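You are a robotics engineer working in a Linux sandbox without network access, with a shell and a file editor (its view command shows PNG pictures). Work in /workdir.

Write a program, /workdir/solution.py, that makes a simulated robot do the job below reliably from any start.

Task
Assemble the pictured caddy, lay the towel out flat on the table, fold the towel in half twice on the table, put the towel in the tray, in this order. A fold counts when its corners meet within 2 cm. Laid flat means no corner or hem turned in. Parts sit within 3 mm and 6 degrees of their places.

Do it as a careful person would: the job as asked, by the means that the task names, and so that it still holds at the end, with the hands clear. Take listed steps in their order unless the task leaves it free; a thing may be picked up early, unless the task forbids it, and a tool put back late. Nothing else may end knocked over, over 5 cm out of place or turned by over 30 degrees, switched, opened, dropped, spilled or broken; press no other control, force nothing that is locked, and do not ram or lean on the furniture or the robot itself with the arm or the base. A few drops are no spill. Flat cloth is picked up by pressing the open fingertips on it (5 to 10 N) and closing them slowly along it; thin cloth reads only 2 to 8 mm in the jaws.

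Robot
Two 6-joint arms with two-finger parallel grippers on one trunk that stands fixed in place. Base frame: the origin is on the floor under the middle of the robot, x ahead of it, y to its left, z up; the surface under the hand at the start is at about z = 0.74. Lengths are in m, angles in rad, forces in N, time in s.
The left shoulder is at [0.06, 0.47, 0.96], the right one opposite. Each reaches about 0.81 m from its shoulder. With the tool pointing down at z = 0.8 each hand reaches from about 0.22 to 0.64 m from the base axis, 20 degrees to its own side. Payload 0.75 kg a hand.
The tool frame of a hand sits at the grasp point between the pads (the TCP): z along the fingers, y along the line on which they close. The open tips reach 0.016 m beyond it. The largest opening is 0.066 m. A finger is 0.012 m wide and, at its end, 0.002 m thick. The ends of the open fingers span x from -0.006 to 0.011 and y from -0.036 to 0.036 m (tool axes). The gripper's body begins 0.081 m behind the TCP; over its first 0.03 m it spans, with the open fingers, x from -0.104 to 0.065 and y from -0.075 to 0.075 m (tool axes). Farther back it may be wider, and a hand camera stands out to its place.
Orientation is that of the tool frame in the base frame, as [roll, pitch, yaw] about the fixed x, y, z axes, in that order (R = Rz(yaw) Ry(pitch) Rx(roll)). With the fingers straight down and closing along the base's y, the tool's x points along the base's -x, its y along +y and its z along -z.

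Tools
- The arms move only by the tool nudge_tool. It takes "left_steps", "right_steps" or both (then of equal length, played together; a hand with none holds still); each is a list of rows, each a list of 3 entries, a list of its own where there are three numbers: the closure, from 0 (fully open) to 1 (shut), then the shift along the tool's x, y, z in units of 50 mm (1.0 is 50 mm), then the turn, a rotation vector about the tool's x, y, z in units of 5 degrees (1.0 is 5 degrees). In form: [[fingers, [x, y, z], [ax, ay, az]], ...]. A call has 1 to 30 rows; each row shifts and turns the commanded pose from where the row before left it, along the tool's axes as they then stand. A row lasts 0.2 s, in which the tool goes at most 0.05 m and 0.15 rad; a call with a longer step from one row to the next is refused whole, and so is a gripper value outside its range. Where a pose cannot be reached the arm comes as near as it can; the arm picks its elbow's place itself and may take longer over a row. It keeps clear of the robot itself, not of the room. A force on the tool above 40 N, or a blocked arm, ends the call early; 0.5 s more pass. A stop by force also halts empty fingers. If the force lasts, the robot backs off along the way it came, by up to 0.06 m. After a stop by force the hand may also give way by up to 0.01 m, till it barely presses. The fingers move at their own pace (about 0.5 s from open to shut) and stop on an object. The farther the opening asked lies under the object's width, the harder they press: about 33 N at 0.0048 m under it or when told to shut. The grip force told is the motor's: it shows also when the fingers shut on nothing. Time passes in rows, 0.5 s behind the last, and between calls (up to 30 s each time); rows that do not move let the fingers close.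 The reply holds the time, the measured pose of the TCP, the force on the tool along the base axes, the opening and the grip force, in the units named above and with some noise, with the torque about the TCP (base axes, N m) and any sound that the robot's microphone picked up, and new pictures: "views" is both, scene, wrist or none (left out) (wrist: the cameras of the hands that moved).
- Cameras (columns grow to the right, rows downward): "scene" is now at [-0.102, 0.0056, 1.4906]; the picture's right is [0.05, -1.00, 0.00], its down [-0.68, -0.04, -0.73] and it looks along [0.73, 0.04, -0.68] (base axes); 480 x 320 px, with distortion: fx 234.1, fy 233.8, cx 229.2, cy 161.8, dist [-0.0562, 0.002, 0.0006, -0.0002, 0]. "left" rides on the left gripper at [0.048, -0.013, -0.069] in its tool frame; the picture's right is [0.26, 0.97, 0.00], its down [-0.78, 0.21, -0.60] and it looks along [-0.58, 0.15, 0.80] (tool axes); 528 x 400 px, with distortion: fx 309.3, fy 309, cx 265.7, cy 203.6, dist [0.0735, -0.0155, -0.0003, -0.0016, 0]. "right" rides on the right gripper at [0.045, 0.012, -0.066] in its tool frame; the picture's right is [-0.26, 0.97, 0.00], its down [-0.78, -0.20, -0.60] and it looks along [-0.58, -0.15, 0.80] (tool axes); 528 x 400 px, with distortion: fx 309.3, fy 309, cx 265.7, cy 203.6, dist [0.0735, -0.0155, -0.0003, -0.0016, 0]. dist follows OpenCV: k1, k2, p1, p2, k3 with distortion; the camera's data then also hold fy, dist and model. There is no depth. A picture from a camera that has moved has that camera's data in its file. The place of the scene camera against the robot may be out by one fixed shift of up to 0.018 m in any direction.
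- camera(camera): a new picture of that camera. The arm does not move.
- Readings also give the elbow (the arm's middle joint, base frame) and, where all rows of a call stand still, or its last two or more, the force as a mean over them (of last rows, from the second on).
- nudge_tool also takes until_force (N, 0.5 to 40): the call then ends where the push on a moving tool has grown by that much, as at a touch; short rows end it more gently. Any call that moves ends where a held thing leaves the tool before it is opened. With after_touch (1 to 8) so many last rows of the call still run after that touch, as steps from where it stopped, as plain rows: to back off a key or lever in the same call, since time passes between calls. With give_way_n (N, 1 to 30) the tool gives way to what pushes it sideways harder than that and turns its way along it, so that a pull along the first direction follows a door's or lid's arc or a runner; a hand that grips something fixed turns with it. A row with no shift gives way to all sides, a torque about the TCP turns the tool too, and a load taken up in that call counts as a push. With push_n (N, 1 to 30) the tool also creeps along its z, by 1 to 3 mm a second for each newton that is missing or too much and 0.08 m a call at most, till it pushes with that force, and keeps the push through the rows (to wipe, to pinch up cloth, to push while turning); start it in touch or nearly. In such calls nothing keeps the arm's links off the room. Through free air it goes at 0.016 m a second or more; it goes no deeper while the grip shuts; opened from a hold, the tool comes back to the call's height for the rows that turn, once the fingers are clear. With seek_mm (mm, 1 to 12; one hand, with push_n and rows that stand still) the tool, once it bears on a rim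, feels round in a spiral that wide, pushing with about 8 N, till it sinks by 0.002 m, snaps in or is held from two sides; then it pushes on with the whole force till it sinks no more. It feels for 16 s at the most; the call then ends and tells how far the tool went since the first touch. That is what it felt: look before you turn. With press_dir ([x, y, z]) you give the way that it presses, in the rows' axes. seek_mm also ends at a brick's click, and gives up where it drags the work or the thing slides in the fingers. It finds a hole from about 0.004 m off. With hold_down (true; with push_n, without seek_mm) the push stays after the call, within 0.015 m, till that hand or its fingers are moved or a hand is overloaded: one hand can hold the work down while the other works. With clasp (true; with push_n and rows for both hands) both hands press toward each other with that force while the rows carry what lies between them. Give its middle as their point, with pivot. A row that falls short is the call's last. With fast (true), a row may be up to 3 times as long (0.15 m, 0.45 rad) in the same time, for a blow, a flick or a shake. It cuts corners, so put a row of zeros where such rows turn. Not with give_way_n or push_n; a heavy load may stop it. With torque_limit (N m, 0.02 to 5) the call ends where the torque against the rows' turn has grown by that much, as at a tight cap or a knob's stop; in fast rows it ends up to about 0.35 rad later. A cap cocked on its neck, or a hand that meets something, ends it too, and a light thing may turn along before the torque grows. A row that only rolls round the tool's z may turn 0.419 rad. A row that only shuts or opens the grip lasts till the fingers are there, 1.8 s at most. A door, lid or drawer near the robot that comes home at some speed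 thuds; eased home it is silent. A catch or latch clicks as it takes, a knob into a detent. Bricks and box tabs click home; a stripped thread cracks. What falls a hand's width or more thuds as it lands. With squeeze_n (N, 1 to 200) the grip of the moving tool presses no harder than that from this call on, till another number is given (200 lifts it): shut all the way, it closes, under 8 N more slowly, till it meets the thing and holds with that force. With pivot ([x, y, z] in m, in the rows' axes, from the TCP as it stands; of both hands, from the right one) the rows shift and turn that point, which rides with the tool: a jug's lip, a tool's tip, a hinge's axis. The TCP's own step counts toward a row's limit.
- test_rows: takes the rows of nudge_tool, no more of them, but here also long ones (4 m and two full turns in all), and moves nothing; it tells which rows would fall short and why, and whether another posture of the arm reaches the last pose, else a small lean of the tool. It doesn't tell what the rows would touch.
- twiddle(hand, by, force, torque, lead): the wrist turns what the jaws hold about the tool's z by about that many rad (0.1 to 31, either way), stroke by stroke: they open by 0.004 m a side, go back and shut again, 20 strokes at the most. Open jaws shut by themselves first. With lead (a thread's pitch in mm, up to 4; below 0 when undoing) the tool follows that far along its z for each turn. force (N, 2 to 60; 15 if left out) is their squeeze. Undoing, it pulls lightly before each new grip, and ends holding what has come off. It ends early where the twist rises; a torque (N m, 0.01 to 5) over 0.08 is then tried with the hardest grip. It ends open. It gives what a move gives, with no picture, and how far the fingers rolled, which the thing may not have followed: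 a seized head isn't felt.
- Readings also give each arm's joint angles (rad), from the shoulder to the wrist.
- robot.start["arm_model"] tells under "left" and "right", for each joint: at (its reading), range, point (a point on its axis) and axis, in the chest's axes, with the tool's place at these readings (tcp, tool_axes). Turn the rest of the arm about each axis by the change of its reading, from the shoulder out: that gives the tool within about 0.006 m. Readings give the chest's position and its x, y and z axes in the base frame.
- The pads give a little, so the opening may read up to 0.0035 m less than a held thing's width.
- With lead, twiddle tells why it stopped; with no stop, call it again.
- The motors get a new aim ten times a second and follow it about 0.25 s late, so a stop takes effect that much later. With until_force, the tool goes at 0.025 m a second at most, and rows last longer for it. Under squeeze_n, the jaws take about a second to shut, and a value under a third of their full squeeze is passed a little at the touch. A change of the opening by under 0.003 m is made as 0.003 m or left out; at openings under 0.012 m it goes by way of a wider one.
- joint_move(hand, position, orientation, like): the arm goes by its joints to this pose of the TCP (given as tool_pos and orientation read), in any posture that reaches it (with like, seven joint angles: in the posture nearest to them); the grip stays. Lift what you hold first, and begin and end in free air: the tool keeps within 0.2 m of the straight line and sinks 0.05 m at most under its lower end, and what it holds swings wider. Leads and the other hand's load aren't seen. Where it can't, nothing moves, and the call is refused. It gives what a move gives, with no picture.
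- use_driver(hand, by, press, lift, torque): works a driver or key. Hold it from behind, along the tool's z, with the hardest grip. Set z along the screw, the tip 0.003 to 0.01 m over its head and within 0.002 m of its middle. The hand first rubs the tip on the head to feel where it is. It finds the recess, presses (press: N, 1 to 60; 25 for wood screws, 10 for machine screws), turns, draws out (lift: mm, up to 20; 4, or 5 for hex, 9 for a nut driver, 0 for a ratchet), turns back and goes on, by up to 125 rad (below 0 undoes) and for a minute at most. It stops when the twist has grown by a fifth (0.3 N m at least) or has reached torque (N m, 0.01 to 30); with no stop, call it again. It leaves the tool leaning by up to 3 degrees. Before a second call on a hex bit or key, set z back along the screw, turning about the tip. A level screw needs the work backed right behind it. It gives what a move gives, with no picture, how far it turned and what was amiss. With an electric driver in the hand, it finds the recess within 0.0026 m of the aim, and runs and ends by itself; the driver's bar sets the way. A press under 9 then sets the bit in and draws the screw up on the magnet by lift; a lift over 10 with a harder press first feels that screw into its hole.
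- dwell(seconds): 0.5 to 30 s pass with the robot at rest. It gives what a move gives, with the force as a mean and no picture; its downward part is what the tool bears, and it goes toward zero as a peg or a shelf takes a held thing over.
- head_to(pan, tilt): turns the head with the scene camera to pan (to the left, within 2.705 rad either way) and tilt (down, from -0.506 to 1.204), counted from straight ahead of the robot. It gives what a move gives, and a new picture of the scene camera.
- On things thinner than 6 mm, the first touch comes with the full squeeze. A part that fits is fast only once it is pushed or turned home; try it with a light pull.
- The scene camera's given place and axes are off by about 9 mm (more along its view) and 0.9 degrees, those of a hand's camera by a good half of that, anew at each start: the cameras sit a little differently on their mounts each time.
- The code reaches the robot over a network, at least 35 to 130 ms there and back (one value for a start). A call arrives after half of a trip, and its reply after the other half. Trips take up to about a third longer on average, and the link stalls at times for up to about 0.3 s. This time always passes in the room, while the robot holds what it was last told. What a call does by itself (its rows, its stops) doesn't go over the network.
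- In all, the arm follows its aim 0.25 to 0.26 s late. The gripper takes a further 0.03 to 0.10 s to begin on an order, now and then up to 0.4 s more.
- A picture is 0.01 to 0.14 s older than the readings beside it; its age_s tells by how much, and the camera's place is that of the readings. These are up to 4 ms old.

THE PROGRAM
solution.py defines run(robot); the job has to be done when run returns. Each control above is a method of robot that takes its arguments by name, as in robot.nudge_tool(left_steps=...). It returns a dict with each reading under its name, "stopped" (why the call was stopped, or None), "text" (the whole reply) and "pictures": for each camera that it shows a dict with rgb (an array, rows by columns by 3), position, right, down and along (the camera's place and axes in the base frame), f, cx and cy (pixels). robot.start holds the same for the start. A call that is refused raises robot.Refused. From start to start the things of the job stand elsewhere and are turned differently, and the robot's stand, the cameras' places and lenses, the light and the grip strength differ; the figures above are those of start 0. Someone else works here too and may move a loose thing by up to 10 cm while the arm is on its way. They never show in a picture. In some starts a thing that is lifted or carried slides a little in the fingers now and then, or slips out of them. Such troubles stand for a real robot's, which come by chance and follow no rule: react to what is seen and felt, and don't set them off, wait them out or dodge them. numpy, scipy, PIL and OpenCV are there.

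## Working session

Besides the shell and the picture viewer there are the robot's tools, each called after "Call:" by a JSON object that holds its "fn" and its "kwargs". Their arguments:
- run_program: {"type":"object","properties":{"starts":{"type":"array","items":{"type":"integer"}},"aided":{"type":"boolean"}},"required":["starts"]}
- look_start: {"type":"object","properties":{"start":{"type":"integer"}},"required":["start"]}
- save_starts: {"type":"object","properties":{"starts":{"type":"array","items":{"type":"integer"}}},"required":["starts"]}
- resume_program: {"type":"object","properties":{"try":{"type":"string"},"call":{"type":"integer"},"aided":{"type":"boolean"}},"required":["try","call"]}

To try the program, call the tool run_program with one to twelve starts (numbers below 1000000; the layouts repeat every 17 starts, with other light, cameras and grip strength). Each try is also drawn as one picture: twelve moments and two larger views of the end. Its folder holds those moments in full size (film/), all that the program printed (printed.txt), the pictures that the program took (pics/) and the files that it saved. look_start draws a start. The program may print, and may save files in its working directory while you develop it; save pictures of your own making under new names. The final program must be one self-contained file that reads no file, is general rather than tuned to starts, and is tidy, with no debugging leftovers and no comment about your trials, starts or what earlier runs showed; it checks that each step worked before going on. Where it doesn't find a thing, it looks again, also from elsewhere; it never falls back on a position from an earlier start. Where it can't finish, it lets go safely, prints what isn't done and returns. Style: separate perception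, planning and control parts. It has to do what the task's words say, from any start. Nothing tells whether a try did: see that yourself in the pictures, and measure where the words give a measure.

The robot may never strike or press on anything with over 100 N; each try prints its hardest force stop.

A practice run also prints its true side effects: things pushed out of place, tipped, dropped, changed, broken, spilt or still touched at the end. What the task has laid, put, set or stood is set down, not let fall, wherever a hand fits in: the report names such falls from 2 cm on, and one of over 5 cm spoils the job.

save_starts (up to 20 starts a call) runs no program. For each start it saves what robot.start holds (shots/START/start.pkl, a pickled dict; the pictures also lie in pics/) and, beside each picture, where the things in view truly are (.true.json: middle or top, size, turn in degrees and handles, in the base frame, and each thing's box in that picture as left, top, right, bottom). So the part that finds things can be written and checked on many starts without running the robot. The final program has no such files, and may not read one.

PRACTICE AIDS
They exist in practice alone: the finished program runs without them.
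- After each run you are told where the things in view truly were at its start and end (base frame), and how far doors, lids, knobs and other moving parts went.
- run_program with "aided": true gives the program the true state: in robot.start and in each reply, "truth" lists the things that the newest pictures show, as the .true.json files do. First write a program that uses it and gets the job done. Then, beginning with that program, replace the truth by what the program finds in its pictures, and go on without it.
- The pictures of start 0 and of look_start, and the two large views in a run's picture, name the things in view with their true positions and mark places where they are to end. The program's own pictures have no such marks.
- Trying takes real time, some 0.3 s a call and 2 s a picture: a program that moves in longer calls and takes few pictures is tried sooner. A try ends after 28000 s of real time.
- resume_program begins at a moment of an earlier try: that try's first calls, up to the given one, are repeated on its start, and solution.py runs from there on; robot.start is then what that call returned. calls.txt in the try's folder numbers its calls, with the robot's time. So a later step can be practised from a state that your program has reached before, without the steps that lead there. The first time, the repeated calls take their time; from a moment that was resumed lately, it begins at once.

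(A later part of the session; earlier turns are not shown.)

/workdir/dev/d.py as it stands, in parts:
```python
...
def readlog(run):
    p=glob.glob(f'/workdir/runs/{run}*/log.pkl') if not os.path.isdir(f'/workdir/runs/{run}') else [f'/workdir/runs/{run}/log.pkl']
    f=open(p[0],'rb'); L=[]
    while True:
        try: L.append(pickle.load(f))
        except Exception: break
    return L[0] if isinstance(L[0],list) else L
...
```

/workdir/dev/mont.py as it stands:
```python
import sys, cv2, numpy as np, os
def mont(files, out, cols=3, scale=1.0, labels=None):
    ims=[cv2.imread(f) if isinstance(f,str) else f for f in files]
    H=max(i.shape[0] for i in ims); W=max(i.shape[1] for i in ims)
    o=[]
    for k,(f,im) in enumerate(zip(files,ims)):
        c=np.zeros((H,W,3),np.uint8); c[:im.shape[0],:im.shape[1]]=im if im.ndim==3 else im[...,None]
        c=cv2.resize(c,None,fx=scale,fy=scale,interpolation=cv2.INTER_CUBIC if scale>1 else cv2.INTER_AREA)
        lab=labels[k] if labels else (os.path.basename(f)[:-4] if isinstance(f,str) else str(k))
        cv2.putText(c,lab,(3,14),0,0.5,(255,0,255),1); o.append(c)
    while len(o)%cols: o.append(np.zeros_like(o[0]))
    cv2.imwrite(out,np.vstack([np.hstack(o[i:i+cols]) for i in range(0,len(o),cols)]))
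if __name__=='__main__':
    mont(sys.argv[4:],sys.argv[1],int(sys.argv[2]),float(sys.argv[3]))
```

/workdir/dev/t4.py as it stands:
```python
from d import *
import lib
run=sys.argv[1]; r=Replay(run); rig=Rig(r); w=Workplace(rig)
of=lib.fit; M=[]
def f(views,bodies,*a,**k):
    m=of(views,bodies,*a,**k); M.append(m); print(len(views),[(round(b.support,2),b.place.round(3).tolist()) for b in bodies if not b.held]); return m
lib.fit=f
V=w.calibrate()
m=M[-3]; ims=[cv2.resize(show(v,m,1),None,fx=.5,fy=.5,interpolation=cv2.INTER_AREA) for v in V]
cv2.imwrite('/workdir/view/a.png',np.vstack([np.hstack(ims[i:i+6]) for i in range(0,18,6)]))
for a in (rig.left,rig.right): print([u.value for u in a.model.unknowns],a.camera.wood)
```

```bash
cd /workdir; cat src/30_planning.py src/40_control.py src/50_task.py
```

```text
# ======================================================================================
# Planning: postures from which to look and to grasp
# ======================================================================================

def resting_posture(side):
    """Folded back over the arm's own stand, out of the scene camera's view of the work."""
    return np.array([0.45 if side == "left" else -0.6, -0.75, 1.85, 0.0, 1.75, 0.0])


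def gaze(eye_in_tool, eye, target, roll):
    """A tool pose whose camera stands at `eye` and shows the target in the part of its picture
    that the fingers leave free. With roll 0 the fingers close across the base's x axis."""
    sight = unit(eye_in_tool[:3, :3] @ [0.0, -0.33, 1.0])
    start = pointing_down(roll)
    wanted = unit(np.asarray(target) - eye)
    axis = np.cross(start @ sight, wanted)
    rotation = turn(unit(axis) * np.arctan2(length(axis), start @ sight @ wanted)) @ start
    return pose(rotation, eye - rotation @ eye_in_tool[:3, 3])


def comfortable(joints):
    """Whether a posture exists and keeps the wrist away from its singular and end positions."""
    return joints is not None and joints[4] > 0.3 and abs(joints[3]) < 1.5 and abs(joints[5]) < 2.7


def survey_postures(model, eye_in_tool, targets, low, high, count):
    """Postures, as different as can be, that look at the targets from within a box."""
    random = np.random.default_rng(0)
    found = []
    for attempt in range(1500):
        which = attempt % len(targets)
        eye = random.uniform(low, high)
        sight = targets[which] - eye
        tool = gaze(eye_in_tool, eye, targets[which], random.uniform(-2.4, 2.4))
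        joints = model.solve(tool)
        steep = -sight[2] > 0.6 * length(sight)
        if comfortable(joints) and abs(joints[5]) < 1.7 and steep and tool[2, 2] < -0.5:
            found.append((which, joints))
    chosen = []
    for turn_number in range(count):
        options = [q for which, q in found if which == turn_number % len(targets)] or [q for _, q in found]
        if not options:
            raise Failure("no posture from which to look")
        weights = np.array([1.5, 1.5, 1.5, 1.0, 1.0, 0.6])
        chosen.append(max(options, key=lambda q: min((length((q - c) * weights) for c in chosen), default=0)))
    return chosen


def shortest_tour(start, postures):
    """The postures in an order that always goes on to the nearest."""
    postures, tour = list(postures), [start]
    while postures:
        tour.append(postures.pop(int(np.argmin([length(q - tour[-1]) for q in postures]))))
    return tour[1:]
# ======================================================================================
# Control: moving the soft arms exactly, gripping, taking pictures
# ======================================================================================

ROW_TIME = 0.2
FRICTION = np.array([3.3, 17.0, 9.0, 3.5, 4.3, 4.5]) * 1e-3    # how far each joint trails its command
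COMPLIANCE = np.array([2.1, 2.4, 1.1, 3.5, 3.5, 3.5]) * 1e-3   # rad that a joint gives per N m


def sag(joints, force):
    """How far the joints give under the arm's weight and a force on the tool."""
    axes, pivots = joint_axes(joints)
    (_, _, tool), (elbow, wrist, tcp) = links(joints)
    loads = [(elbow / 2, -11.0 * UP, 2), ((elbow + wrist) / 2, -12.4 * UP, 3),
             (wrist + 0.08 * tool[:, 2], -11.0 * UP, 6), (tcp, force, 6)]
    torques = np.zeros(6)
    for place, load, carried_by in loads:
        torques[:carried_by] += (np.cross(place - pivots, load) * axes).sum(1)[:carried_by]
    return COMPLIANCE * torques


class Motion:
    """A planned run of one arm: for each row the joint angles, opening and force of pressing."""

    def __init__(self, arm):
        self.arm = arm
        self.steps = [(arm.joints, arm.opening, arm.press)]

    @property
    def tool(self):
        return self.arm.model.tool(self.steps[-1][0])

    def add(self, path, opening=None, press=None):
        _, old_opening, old_press = self.steps[-1]
        opening = old_opening if opening is None else opening
        press = old_press if press is None else press
        for share, joints in zip(np.linspace(0, 1, len(path) + 1)[1:], path):
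            self.steps.append((joints, old_opening + share * (opening - old_opening),
                               old_press + share * (press - old_press)))
        return self

    def rows_to(self, target, speed):
        distance, angle = separation(self.tool, target)
        return max(1, int(np.ceil(max(distance / speed, angle / 0.6) / ROW_TIME)))

    def line(self, target, speed=0.15, rows=None, **changes):
        """Goes on to a pose along a straight line."""
        start, path = self.tool, [self.steps[-1][0]]
        rows = rows or self.rows_to(target, speed)
        for share in np.linspace(0, 1, rows + 1)[1:]:
            joints = self.arm.model.solve(blend(start, target, share), path[-1])
            if joints is None:
                raise Failure(f"the {self.arm.side} arm cannot reach {target[:3, 3].round(2)}")
            path.append(joints)
        return self.add(path[1:], **changes)

    def shift(self, shift, speed=0.15, **options):
        return self.line(shifted(self.tool, shift), speed, **options)

    def swing(self, joints, speed=0.2, **changes):
        """Goes on to a posture by turning all joints evenly."""
        start = self.steps[-1][0]
        tools = [forward(q) for q in np.linspace(start, joints, 9)]
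        distance, angle = np.sum([separation(a, b) for a, b in zip(tools, tools[1:])], 0)
        rows = int(np.ceil(max(distance / speed, angle / 0.6, np.abs(joints - start).max() / 0.9, 0.01) / ROW_TIME))
        return self.add(np.linspace(start, joints, rows + 1)[1:], **changes)

    def wait(self, rows, **changes):
        return self.add([self.steps[-1][0]] * rows, **changes)

    def commands(self):
        """Poses to command, which lead the planned ones by the joints' friction and sag."""
        commands = []
        for (before, _, _), (joints, opening, press) in zip(self.steps, self.steps[1:]):
            loaded = sag(joints, press * UP)
            effort = joints - before + sag(joints, 0 * UP) - loaded
            lead = FRICTION * np.clip(effort / 5e-4, -1, 1)
            commands.append((self.arm.model.shoulder @ forward(joints + lead - loaded), opening))
        return commands


class Arm:
    """One arm with its gripper and camera."""

    def __init__(self, rig, side):
        self.rig, self.side = rig, side
        self.model = ArmModel(side)
        self.camera = Camera(rig.reading["pictures"][side], self.model, self.joints, self.width)
        self.opening, self.press = OPENING, 0.0
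        self.command = None

    def read(self, name):
        return np.array(self.rig.reading[f"{self.side}_{name}"], float)

    @property
    def joints(self):
        stated = pose(Rotation.from_euler("xyz", self.read("orientation")).as_matrix(), self.read("tool_pos"))
        angles = self.read("joint angles")[[0, 1, 3, 4, 5, 6]]
        if self.side == "left":
            angles *= [-1, 1, 1, -1, 1, -1]
        exact = backward(inverse(self.model.shoulder) @ stated, angles, 0.605)
        return angles if exact is None or np.abs(exact - angles).max() > 0.05 else exact

    @property
    def tool(self):
        return self.model.tool(self.joints)

    @property
    def width(self):
        return float(self.read("grip_width"))

    def plan(self):
        return Motion(self)

    def take_over(self):
        """Makes the commanded pose known by commanding the pose at which the arm stands."""
        joints = self.joints
        self.command = self.model.shoulder @ forward(joints - sag(joints, 0 * UP))
        angles = Rotation.from_matrix(self.command[:3, :3]).as_euler("xyz")
        self.rig.call("joint_move", hand=self.side, position=self.command[:3, 3].tolist(),
                      orientation=angles.tolist(), like=self.read("joint angles").tolist())

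    def row(self, command, opening):
        step = inverse(self.command) @ command
        rotation = turn_vector(step[:3, :3])
        self.command = self.command @ pose(turn(rotation), step[:3, 3])
        return [float(np.clip(1 - opening / OPENING, 0, 1)), (step[:3, 3] / 0.05).tolist(),
                (rotation / np.radians(5)).tolist()]

    def settle(self, target, tolerance=0.0007):
        """Corrects what is left of the way to a pose."""
        for _ in range(3):
            distance, angle = separation(self.tool, target)
            if distance < tolerance and angle < 15 * tolerance:
                return
            self.rig.play(self.plan().line(target, 0.05))

    def view(self, picture):
        return View(self.camera, picture, self.joints, self.width)

    def look(self):
        return self.view(self.rig.call("camera", camera=self.side)["pictures"][self.side])


class Rig:
    """The robot: both arms and the scene camera."""

    def __init__(self, robot):
        self.robot = robot
        self.reading = dict(robot.start)
        self.camera = Camera(self.reading["pictures"]["scene"])
        self.left, self.right = Arm(self, "left"), Arm(self, "right")

    def call(self, tool, **arguments):
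        try:
            reply = getattr(self.robot, tool)(**arguments)
        except self.robot.Refused as refusal:
            raise Failure(f"{tool} was refused: {refusal}") from refusal
        self.reading.update(reply)
        return reply

    def look(self):
        return View(self.camera, self.call("camera", camera="scene")["pictures"]["scene"])

    def play(self, *motions, look=False, **options):
        """Runs the motions of one or both arms together; with `look`, returns their views."""
        count = max(len(motion.steps) for motion in motions)
        tracks = []
        for motion in motions:
            if motion.arm.command is None:
                motion.arm.take_over()
            commands = motion.wait(count + 1 - len(motion.steps)).commands()
            tracks.append(commands[:-1] + commands[-2:-1] * 2 + commands[-1:])
        rows = {motion.arm: [] for motion in motions}
        for aims in zip(*tracks):
            starts = [arm.command for arm in rows]
            gaps = np.array([separation(start, aim) for start, (aim, _) in zip(starts, aims)])
            parts = max(1, int(np.ceil((gaps / [0.049, 0.147]).max())))
            for part in range(1, parts + 1):
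                for arm, start, (aim, opening) in zip(rows, starts, aims):
                    rows[arm].append(arm.row(blend(start, aim, part / parts), opening))
        for motion in motions:
            _, motion.arm.opening, motion.arm.press = motion.steps[-1]
        total = len(rows[motions[0].arm])
        for first in range(0, total, 30):
            steps = {f"{arm.side}_steps": own[first:first + 30] for arm, own in rows.items()}
            if look and first + 30 >= total:
                options["views"] = "wrist"
            reply = self.call("nudge_tool", **steps, **options)
            if reply["stopped"]:
                for arm in rows:
                    arm.command, arm.press = None, 0.0
                raise Failure(f"a move was stopped: {reply['stopped']}")
        return [arm.view(reply["pictures"][arm.side]) for arm in rows] if look else None
# ======================================================================================
# The task: getting to know the robot and the table
# ======================================================================================

class Workplace:
    """What is known about the table, and the means to learn it."""

    def __init__(self, rig):
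        self.rig = rig
        self.tray = self.near_edge = self.left_edge = None

    def rest(self, *arms, **changes):
        self.rig.play(*[arm.plan().swing(resting_posture(arm.side), **changes) for arm in arms])

    def bare(self, places):
        """Whether these places lie on the table and beside the tray."""
        points = np.concatenate([places[..., :2], np.full((*places.shape[:-1], 1), TABLE)], -1)
        near, left, tray = (apply(inverse(body.pose()), points) for body in (self.near_edge, self.left_edge, self.tray))
        beside = (np.abs(tray[..., :2]) > TRAY_SIZE[:2] / 2 + 0.004).any(-1)
        return (near[..., 0] < -0.004) & (left[..., 0] < -0.004) & beside

    def survey(self, arm, targets, low, high, count):
        postures = survey_postures(arm.model, arm.camera.pose(), targets, low, high, count)
        views = [self.rig.play(arm.plan().swing(q), look=True)[0] for q in shortest_tour(arm.joints, postures)]
        self.rest(arm)
        return views

    def calibrate(self):
        """Learns the errors of both arms and all cameras from pictures of the fingers, the tray
        and the table's edges."""
        rig, fingers = self.rig, []
        for arm in (rig.left, rig.right):
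            view = arm.look()
            fingers += [Finger(view, 1), Finger(view, -1)]
            fit([view], fingers[-2:], [40, 30, 20, 12, 6, 4, 3], calibrate=[arm.model.mount])
        self.rest(rig.left, rig.right)
        overview = rig.look()
        tray = spot_tray([overview])
        near, left = spot_table_edges([overview])
        middle, corner = tray.place, np.array([near.place[0] + 0.05, left.place[1] - 0.05, TABLE])
        views = self.survey(rig.left, [middle + [0, 0.03, 0], corner, middle + [-0.08, 0.08, 0]],
                            (0.22, middle[1] + 0.05, 0.99), (0.6, 0.45, 1.2), 9)
        views += self.survey(rig.right, [middle, middle + [-0.08, -0.25, 0], middle + [-0.05, -0.12, 0]],
                             (0.25, middle[1] - 0.45, 0.99), (0.6, middle[1] + 0.05, 1.2), 9)
        models = rig.left.model, rig.right.model
        unknowns = [unknown for model in models for unknown in model.unknowns]
        fit(views, [tray], [48, 40, 28], calibrate=[u for model in models for u in (model.offsets, model.stand)])
        fit(views, [tray] + fingers, [18, 10, 6], calibrate=unknowns)
        near, left = spot_table_edges(views)
        fit(views, [tray, near, left] + fingers, [14, 9, 6, 4, 3, 2, 2], calibrate=unknowns)
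        fit([overview], [tray.fixed(), left.fixed()], [12, 8, 5], calibrate=[rig.camera.mount])
        fit([overview], [tray.fixed(), left.fixed(), near.fixed()], [3, 2, 2], calibrate=[rig.camera.mount])
        self.tray, self.near_edge, self.left_edge = tray, near, left
        return views
```

```bash
cd /workdir; cat dev/build.py dev/wrap.py dev/tw.py dev/exp/t3.py dev/exp/t4.py
```

```text
# build.py final  -> solution.py from src/ ; build.py NAME -> library + dev/exp/NAME.py (dev wrapper)
import sys,glob
src=[open(f).read().strip('\n') for f in sorted(glob.glob('/workdir/src/*.py'))]
lib='\n\n\n'.join(src)+'\n'
open('/workdir/dev/lib.py','w').write(lib)
if len(sys.argv)>1:
    if sys.argv[1]=='final': open('/workdir/solution.py','w').write(lib)
    else:
        open('/workdir/solution.py','w').write(lib+'\n\n'+open('/workdir/dev/wrap.py').read()+'\n'+open('/workdir/dev/tw.py').read()+'\n'+open(f'/workdir/dev/exp/{sys.argv[1]}.py').read())
import pickle, time, traceback, os
np.set_printoptions(precision=4,suppress=True,linewidth=200)
NOTE=[]
def note(*a):
    with open('notes.txt','a') as f: print(*a,file=f)
class Log:
    def __init__(s,robot):
        s.r=robot; s.Refused=robot.Refused; s.start=robot.start; s.n=0; s.truth={}; s.f=open('log.pkl','wb'); s.put('start',{},robot.start)
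    def put(s,n,k,r):
        pickle.dump((n,k,r),s.f); s.f.flush()
        for t in r.get('truth',[]): s.truth[t['name']]=t
    def __getattr__(s,n):
        def f(**k):
            t=time.time(); r=getattr(s.r,n)(**k); r['wall']=time.time()-t; s.n+=1; s.put(n,k,r); return r
        return f
def guarded(fn):
    def run(robot):
        cv2.setNumThreads(1); t=time.time()
        try: fn(Log(robot))
        except Exception: note(traceback.format_exc()); print('EXC',traceback.format_exc()[-300:])
        note('wall',round(time.time()-t),'cpu',round(time.process_time()))
    return run
def setup(robot,rest=True):
    num=os.getcwd().split('start')[-1]; key='/workdir/dev/cache/%s.pkl'%num; k0='/workdir/dev/cache/start_%s.pkl'%num; now=robot.start
    if now['t']>0:
        rest=False; robot.start=pickle.load(open(k0 if os.path.exists(k0) else f'/workdir/shots/{num}/start.pkl','rb'))
    else: pickle.dump(now,open(k0,'wb'))
    rig=Rig(robot); w=Workplace(rig); rig.reading.update(now); w.number=int(num)
    for a in (rig.left,rig.right): a.opening=0. if a.read('gripper_force')>3 or a.width<.001 else a.width; a.yaw=bearing(a.tool[:3,1])-np.pi/2
    U=rig.left.model.unknowns+rig.right.model.unknowns+[rig.camera.mount]
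    if os.path.exists(key):
        vals,poses,w.toMine=pickle.load(open(key,'rb'))
        for u,v in zip(U,vals): u.value[:]=v
        w.tray,w.near_edge,w.left_edge=[Body(s,p) for s,p in zip((TRAY,TABLE_EDGE,TABLE_EDGE),poses)]
        if rest: w.rest(rig.left,rig.right)
    else:
        w.calibrate(); B=(w.tray,w.near_edge,w.left_edge); note('cal',[round(b.support,2) for b in B])
        R=rot_z(w.near_edge.yaw-np.pi); w.toMine=np.eye(4)
        if 'tray' in robot.truth: w.toMine=pose(R,w.tray.place-R@point(robot.truth['tray']['centre'],TABLE))
        pickle.dump(([u.value for u in U],[b.pose() for b in B],w.toMine),open(key,'wb'))
    return rig,w
def corners(w,tag=''):
    w.rig.look(); t=w.rig.robot.truth['towel']; c=apply(w.toMine,t['own_corners'])
    note(tag,'#',w.rig.robot.n,'t',w.rig.reading['t'],'corners',c.round(3).tolist(),'open',t.get('lies_open'),'top',t['top_z'],'sides',np.linalg.norm(c-np.roll(c,-1,0),axis=1).round(3))
    return c
TIPS=np.array([[-0.003,0,FINGER_TIP],[0.009,0,FINGER_TIP]])
BODY=np.array([[x,y,z] for x in (-.104,.065) for y in (-.075,.075) for z in (-.081,-.111)])
def tip_pose(xy,R,z=TABLE):
    t=TIPS@R.T; return pose(R,point(np.array(xy[:2])-t.mean(0)[:2],z-t[:,2].min()))
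def tip(arm): return apply(arm.tool,TIPS).mean(0)
def backed(T,d=.12,x=.02): return T@pose(position=(x,0,-d))
def pinch_pose(arm,xy,axis,z=TABLE,slack=(0,),like=None):
    best=None
    for da in slack:
      for lean in np.arange(0,.8,.05):
        for yaw in (axis+da+np.pi/2,axis+da-np.pi/2):
            if like is not None and abs(wrap(yaw-like))>np.pi/2: continue
            for tw in (yaw,yaw+np.pi):
                T=tip_pose(xy,pointing_down(yaw,lean,tw),z); q=arm.model.solve(T); q2=arm.model.solve(shifted(T,.04*UP))
                if comfortable(q) and comfortable(q2) and apply(T,BODY)[:,2].min()>TABLE+.033:
                    c=lean+.15*abs(q[5])+12*max(0,length(links(q)[1][1])-.57)+2*abs(da)
                    if best is None or c<best[0]: best=(c,T)
    if best is None: raise Failure(f'no pinch pose {xy} {axis}')
    return best[1]
def yaw_of(T): return bearing(T[:3,1])-np.pi/2
def goto(arm,T,m=None,speed=.25,**k):
    q=arm.model.solve(T)
    if q is None: raise Failure(f'unreachable {T[:3,3]}')
    return (m or arm.plan()).swing(q,speed,**k)
def bear(arms,force):
    rig=arms[0].rig; log=[]
    for i in range(4):
        f={a:a.read('mean force')[2]-4.5 for a in arms}; log.append([round(float(x),1) for x in f.values()])
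        if all(abs(x-force)<2 for x in f.values()): break
        rig.play(*[a.plan().wait(1,press=a.press+force-f[a]).wait(1) for a in arms])
    return log
def pinch(jobs,op=.045,press=7,n=8,lift=.04,tag=''):
    rig=jobs[0][0].rig; arms=[a for a,T in jobs]
    rig.play(*[a.plan().line(shifted(T,.02*UP),.15,opening=op).line(shifted(T,.002*UP),.04).wait(1,press=press+3).wait(1) for a,T in jobs])
    log=bear(arms,press); t=[]
    for a,T in jobs: t.append(f"{tag} {a.side[0]} err {((a.tool[:3,3]-T[:3,3])*1000).round(0)} tilt {np.degrees(a.tool[2,1]-T[2,1]):.1f}")
    rig.play(*[a.plan().wait(n,opening=0).wait(1) for a,T in jobs]); t=[x+f" F {a.read('ft_force')[2]} shut {a.width}" for x,a in zip(t,arms)]
    try: rig.play(*[a.plan().wait(1,press=0).shift(lift*UP,.1) for a,T in jobs],look=True)
    except Failure as f: note('  ',f)
    for (a,T),x in zip(jobs,t): note(x,'up',a.width); a.yaw=yaw_of(T)
    note('  press',log)
    return all(a.width>.001 for a,T in jobs)
def tilted(T,inward,tilt):
    c=apply(T,TIPS).mean(0); R=turn(np.radians(tilt)*heading(inward+np.pi/2)); return pose(R@T[:3,:3],c+R@(T[:3,3]-c))
def find_tips(w,jobs):
    # jobs: (arm, guess xy, inward, rel axis)
    Ts=[pinch_pose(a,np.array(p)[:2]+.02*heading(d)[:2],d+rel,slack=SLACK) for a,p,d,rel in jobs]
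    V=w.rig.play(*[goto(j[0],backed(T),opening=OPENING) for j,T in zip(jobs,Ts)],look=True); out=[]
    for v,(a,p,d,rel) in zip(V,jobs):
        p=np.array(p)[:2]; ts=[t for t in Outline([v],Chart(p-.1,p+.1,.001),w.bare).tips() if length(t.place-p)<.04]
        t=min(ts,key=lambda t:length(t.place-p)) if ts else None
        if t: note('  tip',a.side,((t.place-p)*1000).round(0),'angle',round(np.degrees(t.angle)),'inward',round(np.degrees(t.inward)),'rough',round(t.roughness*1000,1))
        else: note('  no tip',a.side); t=Tip.__new__(Tip); t.place=p; t.inward=d
        out.append(t)
    return out
SLACK=(0,.2,-.2,.4,-.4,.6,-.6,.8,-.8)
def lean_needed(arm,p,R,near=None,stretch=.585):
    ax=heading(bearing(np.array(p)-arm.model.shoulder[:3,3])-np.pi/2); best=None
    for lean in np.arange(0,1.9,.02):
        R2=turn(lean*ax)@R; q=arm.model.solve(pose(R2,np.array(p)-R2@TIPS.mean(0)),near)
        if q is not None and q[4]>.2:
            best=(R2,q)
            if length(links(q)[1][1])<stretch: break
    if best is None: raise Failure(f'no carry pose {arm.side} {p}')
    return best
def carry(arm,pts,yaw=None,speed=.2,rows=None,m=None,end=None):
    m=m or arm.plan(); yaw=arm.yaw if yaw is None else yaw; arm.yaw=yaw
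    for i,p in enumerate(pts):
        p=np.array(p); T0=m.tool; p0=apply(T0,TIPS).mean(0)
        R1=end[:3,:3] if end is not None and i==len(pts)-1 else lean_needed(arm,p,pointing_down(yaw))[0]
        n=rows[i] if rows else max(1,int(np.ceil(max(length(p-p0)/speed,separation(T0,pose(R1))[1]/.6)/ROW_TIME)))
        path=[m.steps[-1][0]]
        for s in np.linspace(0,1,n+1)[1:]:
            path.append(lean_needed(arm,p0+s*(p-p0),blend(T0,pose(R1),s)[:3,:3],path[-1],.6)[1])
        m.add(path[1:])
    return m
def carry2(L,R,pl,pr,yaws=(None,None),speed=.2,ends=(None,None),wait=0,**k):
    a=[tip(L)]+list(pl); b=[tip(R)]+list(pr)
    rows=[max(1,int(np.ceil(max(length(np.array(a[i+1])-a[i]),length(np.array(b[i+1])-b[i]))/speed/ROW_TIME))) for i in range(len(pl))]
    return L.rig.play(carry(L,pl,yaws[0],rows=rows,end=ends[0]).wait(wait),carry(R,pr,yaws[1],rows=rows,end=ends[1]).wait(wait),**k)
def free_right(w):
    return apply(w.tray.pose(),outline(.155,.12,0))[:,1].max()+.015
def release(arms,op=.04,up=.06):
    rig=arms[0].rig; rig.play(*[a.plan().wait(2,opening=op).wait(1).wait(1,press=0) for a in arms]); rig.play(*[carry(a,[tip(a)+up*UP]) for a in arms])
def pinch_corner(w,arm,k,frm,tag,variants):
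    for op,inset,rel,F,n in variants:
        c=corners(w,'before'); t,=find_tips(w,[(arm,c[k],bearing(np.array(frm)[:2]-c[k,:2]),rel)])
        T=pinch_pose(arm,t.inside(inset),t.inward+rel,slack=SLACK)
        if pinch([(arm,T)],op,F,n,tag=f'{tag} {op} {inset} {rel:.1f} {F} {n}'):
            c=corners(w,'lifted'); note('  flap',((c[k]-tip(arm))*1000).round(0)); return T
    raise Failure('no pinch')
def pinch_near(w,ks,variants,tag='N'):
    L,R=w.rig.left,w.rig.right
    for op,inset,rel,F,n,tilt in variants:
        c=corners(w,'before'); e=bearing(c[ks[0]]-c[ks[1]])-np.pi/2
        ts=find_tips(w,[(L,c[ks[0]],e-np.pi/4,rel),(R,c[ks[1]],e+np.pi/4,-rel)]); J=[]
        for a,t,sg in zip((L,R),ts,(1,-1)):
            p=t.inside(inset) if np.isscalar(inset) else t.place+(inset[0]*heading(t.inward+sg*np.pi/4)+inset[1]*heading(t.inward-sg*np.pi/4))[:2]
            J.append((a,tilted(pinch_pose(a,p,t.inward+sg*rel,slack=SLACK),t.inward+sg*rel,tilt)))
        ok=pinch(J,op,F,n,tag=f'{tag} {op} {inset} {rel:.1f} {F} {n} {tilt}')
        c=corners(w,'lifted'); note('  flap',[((c[k]-tip(a))*1000).round(0) for a,k in zip((L,R),ks)])
        if ok: return J
        w.rig.play(*[a.plan().line(shifted(T,.004*UP),.06) for a,T in J]); spread([L,R],op,3)
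    return None
def spread(arms,op,press,n=6):
    rig=arms[0].rig
    if press: rig.play(*[a.plan().shift(-.004*UP,.03).wait(1,press=press+3).wait(1) for a in arms]); note('  spread',bear(arms,press))
    rig.play(*[a.plan().wait(n,opening=op).wait(1).wait(1,press=0).shift(.04*UP,.1) for a in arms])
def lay_flat(w,xn,y0,end=.075):
    rig=w.rig; L,R=rig.left,rig.right; D=length(tip(L)-tip(R))/2-.003; ym=y0+.245; xn=xn+end-.04
    way=[(.12,.9),(.26,1.06),(.36,1.06)]
    carry2(L,R,[[xn+x,ym+D,z] for x,z in way],[[xn+x,ym-D,z] for x,z in way],wait=2,speed=.22); corners(w,'curtain')
    E=[tip_pose((xn+.04,ym+sg*D),pinch_pose(a,(xn+.04,ym+sg*D),a.yaw+np.pi/2,like=a.yaw,slack=SLACK)[:3,:3],TABLE+.005) for a,sg in ((L,1),(R,-1))]
    way=[(.35,1.02),(.2,.88),(.07,.775),(.04,.745)]
    carry2(L,R,[[xn+x,ym+D,z] for x,z in way],[[xn+x,ym-D,z] for x,z in way],speed=.15,ends=E); corners(w,'down')
Va=(.045,.03,0,7,8); Vb=(.06,.04,0,7,10); Vc=(.03,.024,0,7,5); Vd=(.045,.02,0,7,8)
@guarded
def run(robot):
    rig,w=setup(robot); L,R=rig.left,rig.right; y0=free_right(w); xn=w.near_edge.place[0]
    V=[[Va,Vb,Vb],[Vc,Va,Vb],[Vd,Va,Vb]][w.number%3]
    c=corners(w,'start'); mid=apply(w.toMine,robot.truth['towel']['centre'])
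    k=max(range(4),key=lambda i:length((c[i]-mid)[:2])-10*(c[i,2]-.741)); note('corner',k)
    pinch_corner(w,L,k,mid,'A',V)
    p=np.array([xn-.04,y0+.04,TABLE]); u=heading(.25); o=(k+2)%4
    rig.play(carry(L,[tip(L)+[0,0,.15],point(.5*(p+tip(L)),1.31),p+[0,0,.57]],bearing(u)-np.pi/2,.25).wait(2)); c=corners(w,'hung')
    rig.play(carry(L,[p+.05*u+.54*UP,p+.22*u+.42*UP,p+.4*u+.36*UP],speed=.15)); c=corners(w,'trail')
    pinch_corner(w,R,o,tip(L),'C',V)
    ym=y0+.22; D=.49/2
    carry2(L,R,[[xn+.2,ym+.12,1.14],[xn+.05,ym+D,1.04]],[[xn+.08,ym-D,1.0],[xn+.05,ym-D,1.04]],yaws=(np.pi/4*np.sign(L.yaw),None),wait=3); c=corners(w,'stretched'); note(L.read('ft_force'),R.read('ft_force'),L.width,R.width)
    way=[(.05,1.0),(.14,.95),(.3,.83)]
    carry2(L,R,[[xn+x,ym+D,z] for x,z in way],[[xn+x,ym-D,z] for x,z in way],speed=.15); c=corners(w,'laid'); note(L.width,R.width)
    b=k^1
    rig.play(carry(L,[point(tip(L)+[.02,-.02,0],.755)])); release([L]); c=corners(w,'released')
    pinch_corner(w,L,b,c[b]+unit(c[k]-c[b])+unit(c[o]-c[b]),'B',V)
    D=.40/2; ym=y0+.245
    carry2(L,R,[tip(L)+[.03,.03,.15],[xn+.1,ym+D,1.11],[xn+.05,ym+D,1.11]],[tip(R)+[-.05,0,.08],[xn+.1,ym-D,1.11],[xn+.05,ym-D,1.11]],wait=3); c=corners(w,'curtain'); note(L.width,R.width)
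    way=[(.05,1.06),(.13,1.0),(.27,.87),(.29,.77)]
    carry2(L,R,[[xn+x,ym+D,z] for x,z in way],[[xn+x,ym-D,z] for x,z in way],speed=.15); c=corners(w,'hem'); note(L.width,R.width)
    release([L,R]); w.rest(L,R); c=corners(w,'rough')
@guarded
def run(robot):
    rig,w=setup(robot); L,R=rig.left,rig.right; y0=free_right(w); xn=w.near_edge.place[0]
    c=corners(w,'start'); ks=sorted(np.argsort(c[:,0])[:2],key=lambda k:-c[k,1])
    Vb=(.06,.037,0,7,10,0)
    J=pinch_near(w,ks,[Vb,Vb]); lay_flat(w,xn,y0,.09); spread([L,R],.06,3); corners(w,'flat')
    H=np.pi/4
    VS=[((.045,.028,0,7,8,0),3),((.045,.028,0,7,8,1.5),0),((.045,.028,0,7,8,-1.5),3),((.045,(.026,.015),H,7,8,0),3),((.045,(.012,.015),H,7,8,0),0),((.03,.021,0,7,6,0),0),((.045,.017,0,7,8,0),0),((.035,.028,np.pi/2,7,6,0),0)]
    for V,press in VS:
        try:
            J=pinch_near(w,ks,[V])
            if J is None: continue
            carry2(L,R,[tip(L)+[.08,0,.08]],[tip(R)+[.08,0,.08]]); c=corners(w,'high'); note('  flap',[((c[k]-tip(a))*1000).round(0) for a,k in zip((L,R),ks)],L.width,R.width)
            P=[apply(T,TIPS).mean(0) for a,T in J]
            carry2(L,R,[P[0]+[.03,0,.03],P[0]+[0,0,.005]],[P[1]+[.03,0,.03],P[1]+[0,0,.005]],ends=[T for a,T in J],speed=.12)
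            spread([L,R],V[0],press); corners(w,f'after {press}')
        except Failure as f:
            note('  FAIL',f); release([L,R])
    w.rest(L,R); corners(w,'end')
```

```bash
cd /workdir; cat runs/016_start0/notes.txt; cat runs/016_start0/calls.txt | cut -c1-260 | tail -14; cat dev/d.py; cat dev/n.sh dev/sc.py dev/last.py; ls runs/016_start0 runs/016_start0/pics
```

```text
start # 1 t 131.2 corners [[0.335, -0.037, 0.741], [0.502, 0.015, 0.752], [0.61, 0.411, 0.744], [0.352, 0.434, 0.756]] open 0.75 top 0.766 sides [0.176 0.41  0.259 0.472]
before # 2 t 131.2 corners [[0.335, -0.037, 0.741], [0.502, 0.015, 0.752], [0.61, 0.411, 0.744], [0.352, 0.434, 0.756]] open 0.75 top 0.766 sides [0.176 0.41  0.259 0.472]
  tip left [1. 2.] angle 100 inward -53 rough 0.7
  tip right [-0. -1.] angle 86 inward 46 rough 0.5
Traceback (most recent call last):
  File "solution.py", line 1084, in run
    try: fn(Log(robot))
         ~~^^^^^^^^^^^^
  File "solution.py", line 1233, in run
    J=pinch_near(w,ks,[Vb,Vb]); lay_flat(w,xn,y0,.09); spread([L,R],.06,3); corners(w,'flat')
  File "solution.py", line 1211, in pinch_near
    ok=pinch(J,op,F,n,tag=f'{tag} {op} {inset} {rel:.1f} {F} {n} {tilt}')
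  File "solution.py", line 1148, in pinch
    rig.play(*[a.plan().wait(n,opening=0).wait(1) for a,T in jobs]); t=[x+f" F {a.read('ft_force')[2]} shut {a.width}" for x,a in zip(t,arms)]
    ~~~~~~~~^^^^^^^^^^^^^^^^^^^^^^^^^^^^^^^^^^^^^^^^^^^^^^^^^^^^^^^
  File "solution.py", line 1006, in play
    raise Failure(f"a move was stopped: {reply['stopped']}")
<run_path>.Failure: a move was stopped: stopped in row 3 (left hand): the held thing left the tool; the commanded pose is now the measured one

wall 50 cpu 1
55 123.0 s nudge_tool
56 124.8 s nudge_tool
57 131.1 s nudge_tool
58 131.2 s camera
59 131.4 s camera
60 131.6 s camera
61 132.7 s joint_move
62 133.5 s joint_move
63 140.0 s nudge_tool
64 143.3 s nudge_tool
65 145.0 s nudge_tool
66 146.7 s nudge_tool
67 148.3 s nudge_tool
68 150.5 s nudge_tool
from lib import *
import pickle,glob,json,time,os,sys
from mont import mont
np.set_printoptions(precision=3,suppress=True,linewidth=200)
def readlog(run):
    p=glob.glob(f'/workdir/runs/{run}*/log.pkl') if not os.path.isdir(f'/workdir/runs/{run}') else [f'/workdir/runs/{run}/log.pkl']
    f=open(p[0],'rb'); L=[]
    while True:
        try: L.append(pickle.load(f))
        except Exception: break
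    return L[0] if isinstance(L[0],list) else L
class Rb: pass
def load(run):
    L=readlog(run); r=Rb(); r.start=L[0][2]; num=glob.glob(f'/workdir/runs/{run}*')[0].split('start')[-1]; k0=f'/workdir/dev/cache/start_{num}.pkl'
    if r.start['t']>0: r.start=pickle.load(open(k0 if os.path.exists(k0) else f'/workdir/shots/{num}/start.pkl','rb'))
    rig=Rig(r); w=rig.w=Workplace(rig)
    if os.path.exists(f'/workdir/dev/cache/{num}.pkl'):
        vals,poses,w.toMine=pickle.load(open(f'/workdir/dev/cache/{num}.pkl','rb'))
        for u,v in zip(rig.left.model.unknowns+rig.right.model.unknowns+[rig.camera.mount],vals): u.value[:]=v
        w.tray,w.near_edge,w.left_edge=[Body(s,p) for s,p in zip((TRAY,TABLE_EDGE,TABLE_EDGE),poses)]
    V={'scene':[],'left':[],'right':[]}; T={}
    for i,(n,k,rep) in enumerate(L):
        rig.reading.update(rep); T={**T,**{t['name']:t for t in rep.get('truth',[])}}
        for c,p in rep.get('pictures',{}).items():
            v=View(rig.camera,p) if c=='scene' else getattr(rig,c).view(p); v.call=i; v.truth=T; V[c].append(v)
    return rig,V,T
def bgr(v,sc=1,mask=False):
    im=np.ascontiguousarray(v.rgb[...,::-1]).copy()
    if mask: im[~v.clear]=im[~v.clear]//2+np.uint8([70,0,0])
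    return cv2.resize(im,None,fx=sc,fy=sc,interpolation=cv2.INTER_CUBIC)
def dots(im,uv,col=(0,0,255),sc=1,r=1.):
    for u in uv:
        if abs(u).max()<3000: cv2.circle(im,tuple(np.round(((u+.5)*sc-.5)*16).astype(int)),int(r*16),col,-1,cv2.LINE_AA,4)
    return im
def show(v,matches,sc=1,mask=True):
    im=bgr(v,sc,mask)
    for e in matches:
        if e.view is v and len(e.points):
            ok=(abs(e.residuals())<1.3)&(e.weights>0); uv=v.camera.project(apply(e.relative(),e.points))
            dots(im,uv[ok],(0,200,0),sc); dots(im,uv[~ok],(0,0,255),sc)
    return im
def tpose(t,off=0):
    return pose(rot_z(np.radians(t['yaw'])+off),point(t['centre'],t['foot_top_z'][0]))
def crop(v,P,half,sc):
    u=v.project(np.array(P,float)); M=np.float32([[sc,0,(half-u[0]+.5)*sc-.5],[0,sc,(half-u[1]+.5)*sc-.5]])
    return cv2.warpAffine(bgr(v),M,(int(2*half*sc),)*2,flags=cv2.INTER_CUBIC),lambda uv:uv@M[:,:2].T+M[:,2]
def bestviews(views,P,n,r=.03):
    sc=[]
    for v in views:
        uv=v.project(np.array(P)+circle(r,0)); sc.append(lookup(v.clear,uv).mean()**4/length(v.eye()-P))
    return [views[i] for i in np.argsort(sc)[::-1][:n]]
class Replay:
    class Refused(Exception): pass
    def __init__(s,run): s.L=readlog(run); s.start=s.L[0][2]; s.i=0; s.n=0; s.truth={t['name']:t for r in s.L for t in r[2].get('truth',[])}
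    def __getattr__(s,n):
        def f(**k):
            s.i+=1
            assert s.L[s.i][0]==n,(s.i,n,s.L[s.i][0])
            while n=='nudge_tool' and 'views' in k and not s.L[s.i][2].get('pictures'): s.i+=1
            return s.L[s.i][2]
        return f

def topview(views,chart,z=.742):
    return np.uint8(np.dstack([chart.merge(views,[v.smooth[...,c] for v in views],z)[0] for c in (2,1,0)]))
def flip(im): return np.ascontiguousarray(im[::-1,::-1])
def drawtips(o,views,sc=1,truth=None,tips=None):
    im=cv2.resize(topview(views,o.chart),None,fx=sc,fy=sc); c=o.chart.cells
    dots(im,c(o.contour[o.sure])[::3],(0,255,0),sc,.6); dots(im,c(o.contour[~o.sure])[::3],(255,0,0),sc,.6)
    for t in (o.tips() if tips is None else tips): dots(im,c([t.inside(d) for d in (0,.004,.008,.012)]),(0,0,0),sc,1.5)
    if truth is not None: dots(im,c(truth),(255,0,255),sc,2)
    return flip(im)
def tile(ims,cols,name='a'):
    H=max(i.shape[0] for i in ims); W=max(i.shape[1] for i in ims); ims=[np.pad(i,((0,H-i.shape[0]+2),(0,W-i.shape[1]+2),(0,0))) for i in ims]
    ims+=[0*ims[0]]*(-len(ims)%cols); cv2.imwrite(f'/workdir/view/{name}.png',np.vstack([np.hstack(ims[i:i+cols]) for i in range(0,len(ims),cols)]))
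#!/bin/bash
# n.sh RUN [grep pattern]: compact notes
for d in /workdir/runs/$1*; do echo "== $(basename $d)"; grep -v -E '^(Traceback|  File|    |$)' $d/notes.txt | grep -E "${2:-.}" | sed -e 's/0\././g; s/, /,/g; s/corners//; s/  */ /g' | cut -c1-${3:-170}; done
# sc.py RUN tags... : scene pictures at the notes' tags, one row per start
from d import *
import re
run=sys.argv[1]; tags=sys.argv[2:]; ims=[]
for dd in sorted(glob.glob(f'/workdir/runs/{run}*')):
    n=os.path.basename(dd); L=readlog(n); N=open(dd+'/notes.txt').read()
    for tg in tags:
        tg,_,k=tg.partition(':'); m=re.findall(rf'^{tg} # (\d+)',N,re.M); k=int(k or -1)
        if len(m)>max(k,0):
            im=np.ascontiguousarray(L[int(m[k])][2]['pictures']['scene']['rgb'][60:290,30:310,::-1]); cv2.putText(im,n.split('start')[1]+' '+tg,(2,12),0,.45,(255,0,255))
        else: im=np.zeros((230,280,3),np.uint8)
        ims.append(im)
tile(ims,len(tags))
import sys,glob,os
from g import *
run=sys.argv[1] if len(sys.argv)>1 and sys.argv[1]!='-' else sorted(os.listdir('/workdir/runs'))[-1]
if not os.path.isdir('/workdir/runs/'+run): run=os.path.basename(glob.glob(f'/workdir/runs/{run}*')[0])
fs=[f for f in sorted(glob.glob(f'/workdir/runs/{run}/pics/*.png')) if not os.path.basename(f).startswith('000')]
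cols=int(sys.argv[2]) if len(sys.argv)>2 else 4; sc=float(sys.argv[3]) if len(sys.argv)>3 else .8
if len(sys.argv)>4: fs=eval('fs'+sys.argv[4])
mont(fs,'/workdir/view/a.png',cols,sc); print(run,len(fs))
runs/016_start0:
calls.txt
film
film.png
log.pkl
notes.txt
pics
printed.txt
solution.py

runs/016_start0/pics:
078_scene.json
078_scene.png
079_scene.json
079_scene.png
080_scene.json
080_scene.png
083_left.json
083_left.png
083_right.json
083_right.png
```

```bash
cd /workdir/dev; cat > t7.py <<'E'
from d import *
L=readlog(sys.argv[1])
for i,(n,k,r) in enumerate(L):
    if i<int(sys.argv[2]) or i>int(sys.argv[3]): continue
    print(i,n,{a:(len(b) if isinstance(b,list) else b) for a,b in k.items()}); print('   ',r['text'][:int(sys.argv[4]) if len(sys.argv)>4 else 900].replace('\n',' | '))
E
python t7.py 016 7 11 1100
```

```text
7 nudge_tool {'left_steps': 5, 'right_steps': 5}
    t: 145.0 | left_tool_pos: [0.3791, 0.4083, 0.7565] | left_orientation: [-3.138, 0.016, -2.484] | left_ft_force: [5.4, -0.4, 15.2] | left_mean force: [4.98, -0.23, 14.94] | left_torque: [0.13, 0.17, -0.06] | left_grip_width: 0.0589 | left_gripper_force: 0.1 | left_joint angles: [0.195, 0.393, 0.0, 2.215, -0.016, 0.524, 0.866] | left_elbow: [0.2261, 0.437, 1.214] | right_tool_pos: [0.3607, -0.0103, 0.7558] | right_orientation: [-3.133, 0.035, -0.803] | right_ft_force: [3.9, 6.5, 11.6] | right_mean force: [2.98, 4.69, 10.55] | right_torque: [-0.02, -0.11, 0.03] | right_grip_width: 0.0598 | right_gripper_force: 0.1 | right_joint angles: [0.981, 0.941, 0.0, 1.091, 0.035, 1.096, -1.375] | right_elbow: [0.2141, -0.2401, 1.0889] | left joints allow a turn about the tool's z of: [3.84, -2.094] | right joints allow a turn about the tool's z of: [4.363, -1.571] | chest position: [-0.0002, 0.0, 0.96] |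 chest axes: [[1.0, 0.0, 0.0003], [0.0, 1.0, 0.0002], [-0.0003, -0.0002, 1.0]] | head pan, tilt: [0.054, 0.754]
8 nudge_tool {'left_steps': 5, 'right_steps': 5}
    t: 146.7 | left_tool_pos: [0.379, 0.4083, 0.7565] | left_orientation: [-3.138, 0.014, -2.484] | left_ft_force: [4.3, -0.9, 14.6] | left_mean force: [5.17, -0.58, 13.79] | left_torque: [0.14, 0.25, -0.04] | left_grip_width: 0.0589 | left_gripper_force: 0.0 | left_joint angles: [0.195, 0.393, 0.0, 2.215, -0.016, 0.522, 0.866] | left_elbow: [0.2261, 0.437, 1.214] | right_tool_pos: [0.3607, -0.0102, 0.7558] | right_orientation: [-3.133, 0.035, -0.803] | right_ft_force: [9.2, 13.8, 12.0] | right_mean force: [8.77, 14.26, 11.21] | right_torque: [-0.21, -0.06, 0.02] | right_grip_width: 0.0598 | right_gripper_force: 0.0 | right_joint angles: [0.981, 0.939, 0.0, 1.093, 0.035, 1.094, -1.375] | right_elbow: [0.2141, -0.2401, 1.0889] | left joints allow a turn about the tool's z of: [3.84, -2.094] | right joints allow a turn about the tool's z of: [4.363, -1.571] | chest position: [-0.0002, 0.0, 0.96] | chest axes: [[1.0, 0.0, 0.0003], [0.0, 1.0, 0.0002], [-0.0003, -0.0002, 1.0]] | head pan, tilt: [0.054, 0.754]
9 nudge_tool {'left_steps': 5, 'right_steps': 5}
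    t: 148.3 | left_tool_pos: [0.379, 0.4082, 0.7566] | left_orientation: [-3.138, 0.014, -2.485] | left_ft_force: [1.7, 1.1, 11.6] | left_mean force: [1.18, 0.51, 11.65] | left_torque: [0.06, -0.21, -0.06] | left_grip_width: 0.0589 | left_gripper_force: 0.2 | left_joint angles: [0.195, 0.393, 0.0, 2.215, -0.016, 0.524, 0.864] | left_elbow: [0.2261, 0.437, 1.214] | right_tool_pos: [0.3607, -0.0103, 0.7558] | right_orientation: [-3.131, 0.035, -0.803] | right_ft_force: [7.0, 11.8, 10.3] | right_mean force: [8.08, 12.91, 11.02] | right_torque: [-0.2, -0.02, 0.07] | right_grip_width: 0.0598 | right_gripper_force: 0.1 | right_joint angles: [0.981, 0.939, 0.0, 1.094, 0.035, 1.093, -1.375] | right_elbow: [0.2141, -0.2401, 1.0889] | left joints allow a turn about the tool's z of: [3.84, -2.094] | right joints allow a turn about the tool's z of: [4.363, -1.571] | chest position: [-0.0002, 0.0001, 0.96] | chest axes: [[1.0, 0.0, 0.0003], [0.0, 1.0, 0.0001], [-0.0003, -0.0001, 1.0]] | head pan, tilt: [0.054, 0.754]
10 nudge_tool {'left_steps': 14, 'right_steps': 14}
    t: 150.5 | left_tool_pos: [0.3793, 0.4073, 0.7571] | left_orientation: [-3.135, 0.017, -2.492] | left_ft_force: [0.5, -0.7, 3.2] | left_mean force: [7.9, -2.55, 15.44] | left_torque: [0.08, 0.24, 0.02] | left_grip_width: 0.0419 | left_gripper_force: 0.2 | left_joint angles: [0.197, 0.391, 0.0, 2.217, -0.014, 0.518, 0.859] | left_elbow: [0.2259, 0.4371, 1.2151] | right_tool_pos: [0.3606, -0.0098, 0.756] | right_orientation: [-3.129, 0.037, -0.798] | right_ft_force: [5.9, 8.7, 2.5] | right_mean force: [8.44, 13.94, 11.22] | right_torque: [-0.37, 0.18, 0.02] | right_grip_width: 0.0422 | right_gripper_force: 0.6 | right_joint angles: [0.981, 0.937, 0.0, 1.096, 0.037, 1.089, -1.381] | right_elbow: [0.214, -0.24, 1.0899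] | left joints allow a turn about the tool's z of: [3.84, -2.094] | right joints allow a turn about the tool's z of: [4.363, -1.571] | chest position: [-0.0002, 0.0001, 0.96] | chest axes: [[1.0, 0.0, 0.0002], [0.0, 1.0, 0.0001], [-0.0002, -0.0001, 1.0]] | head pan, tilt: [0.054, 0.754] | stopped in row 3 (left hand): the held thing left the tool; the commanded pose is now the measured one
```

```bash
cd /workdir/dev; cat t6.py; python sc.py 013 laid released curtain rough; ./n.sh 013 'A |B |C |Fail|wall' 150
```

```text
from d import *
import re
for s in (0,1,2,4,8):
    rig,V,T=load(f'013_start{s}'); w=rig.w; N=open(f'/workdir/runs/013_start{s}/notes.txt').read(); out=[]
    for tg in ('laid','released'):
        k=int(re.findall(rf'^{tg} # (\d+)',N,re.M)[0]); v=[v for v in V['scene'] if v.call==k][0]
        ch=Chart((.25,-.15),(.62,.6),.002); o=Outline([v],ch,w.bare)
        red=ch.merge([v],[v.tones[...,0]],CLOTH)[0]; gx,gy=np.gradient(cv2.GaussianBlur(red,(0,0),1.5)); z=(gx+1j*gy)[shrunk(o.mask,5)]
        out.append(round(float((z**4/abs(z)**2).sum().imag/(abs(z)**2).sum()),2))
    print(s,out)
== 013_start0
A .045 .03 .0 7 8 left err [ 5.8 -1. -.5] F 1.7 shut .0024 up .0022 z .759 None
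C .045 .03 .0 7 8 right err [7.3 7.2 .9] F 9.6 shut .0 up .0 z .753 None
C .06 .04 .0 7 10 right err [5.9 9.9 .3] F 12.7 shut .0027 up .0027 z .748 None
B .045 .03 .0 7 8 left err [ 4.5 -3.1 .9] F 12.8 shut .0018 up .0 z .768 stopped in row 4 (left hand): the held thing left the tool; the commanded pos
B .06 .04 .0 7 10 left err [ 5.1 -3.9 .5] F 13.2 shut .0022 up .0022 z .765 None
wall 467 cpu 2
== 013_start1
A .03 .024 .0 7 5 left err [ 7.9 -2.3 -.2] F 9.8 shut .007 up .0016 z .752 None
C .03 .024 .0 7 5 right err [6.1 7.8 2.2] F 11.7 shut .002 up .002 z .752 None
B .03 .024 .0 7 5 left err [ 4.7 -4. .9] F 11.3 shut .0 up .0 z .762 None
B .045 .03 .0 7 8 left err [ 5.4 -3.7 1.4] F 1.9 shut .0055 up .002 z .761 None
wall 367 cpu 2
== 013_start2
A .045 .02 .0 7 8 left err [ 8. -.1 -4.6] F 1.6 shut .0048 up .0021 z .754 None
C .045 .02 .0 7 8 right err [7.7 6.8 1.9] F 1.4 shut .0024 up .0024 z .752 None
B .045 .02 .0 7 8 left err [ 7.9 -3.3 -3.3] F 11.4 shut .0042 up .0018 z .766 None
wall 366 cpu 2
== 013_start3
A .045 .03 .0 7 8 left err [ 7.5 -1.2 -.9] F 1.7 shut .0021 up .0021 z .753 None
<run_path>.Failure: no pinch pose [.3515 .1677] .910540177893736
wall 140 cpu 1
== 013_start4
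A .03 .024 .0 7 5 left err [9.5 1.8 .1] F 12.0 shut .002 up .002 z .751 None
C .03 .024 .0 7 5 right err [4.1 8.7 .8] F 11.1 shut .002 up .002 z .749 None
B .03 .024 .0 7 5 left err [ 5.8 -1.1 -.3] F 11.5 shut .0023 up .0007 z .767 stopped in row 4 (left hand): the held thing left the tool; the commanded
<run_path>.Failure: no carry pose right [.5339 .1154 .77 ]
wall 296 cpu 2
== 013_start8
A .045 .02 .0 7 8 left err [ 8.8 -2.2 2.3] F 11.3 shut .0027 up .0027 z .75 None
C .045 .02 .0 7 8 right err [1.2 7.1 1. ] F 1.7 shut .002 up .002 z .747 None
B .045 .02 .0 7 8 left err [ .7 2. -.1] F 3.2 shut .0 up .0 z .777 None
B .045 .03 .0 7 8 left err [ 4.3 -2.8 1. ] F 9.4 shut .0017 up .0017 z .772 None
<run_path>.Failure: a move was stopped: stopped in row 3 (left hand): the held thing left the tool; the commanded pose is now the measured one
wall 363 cpu 2
```

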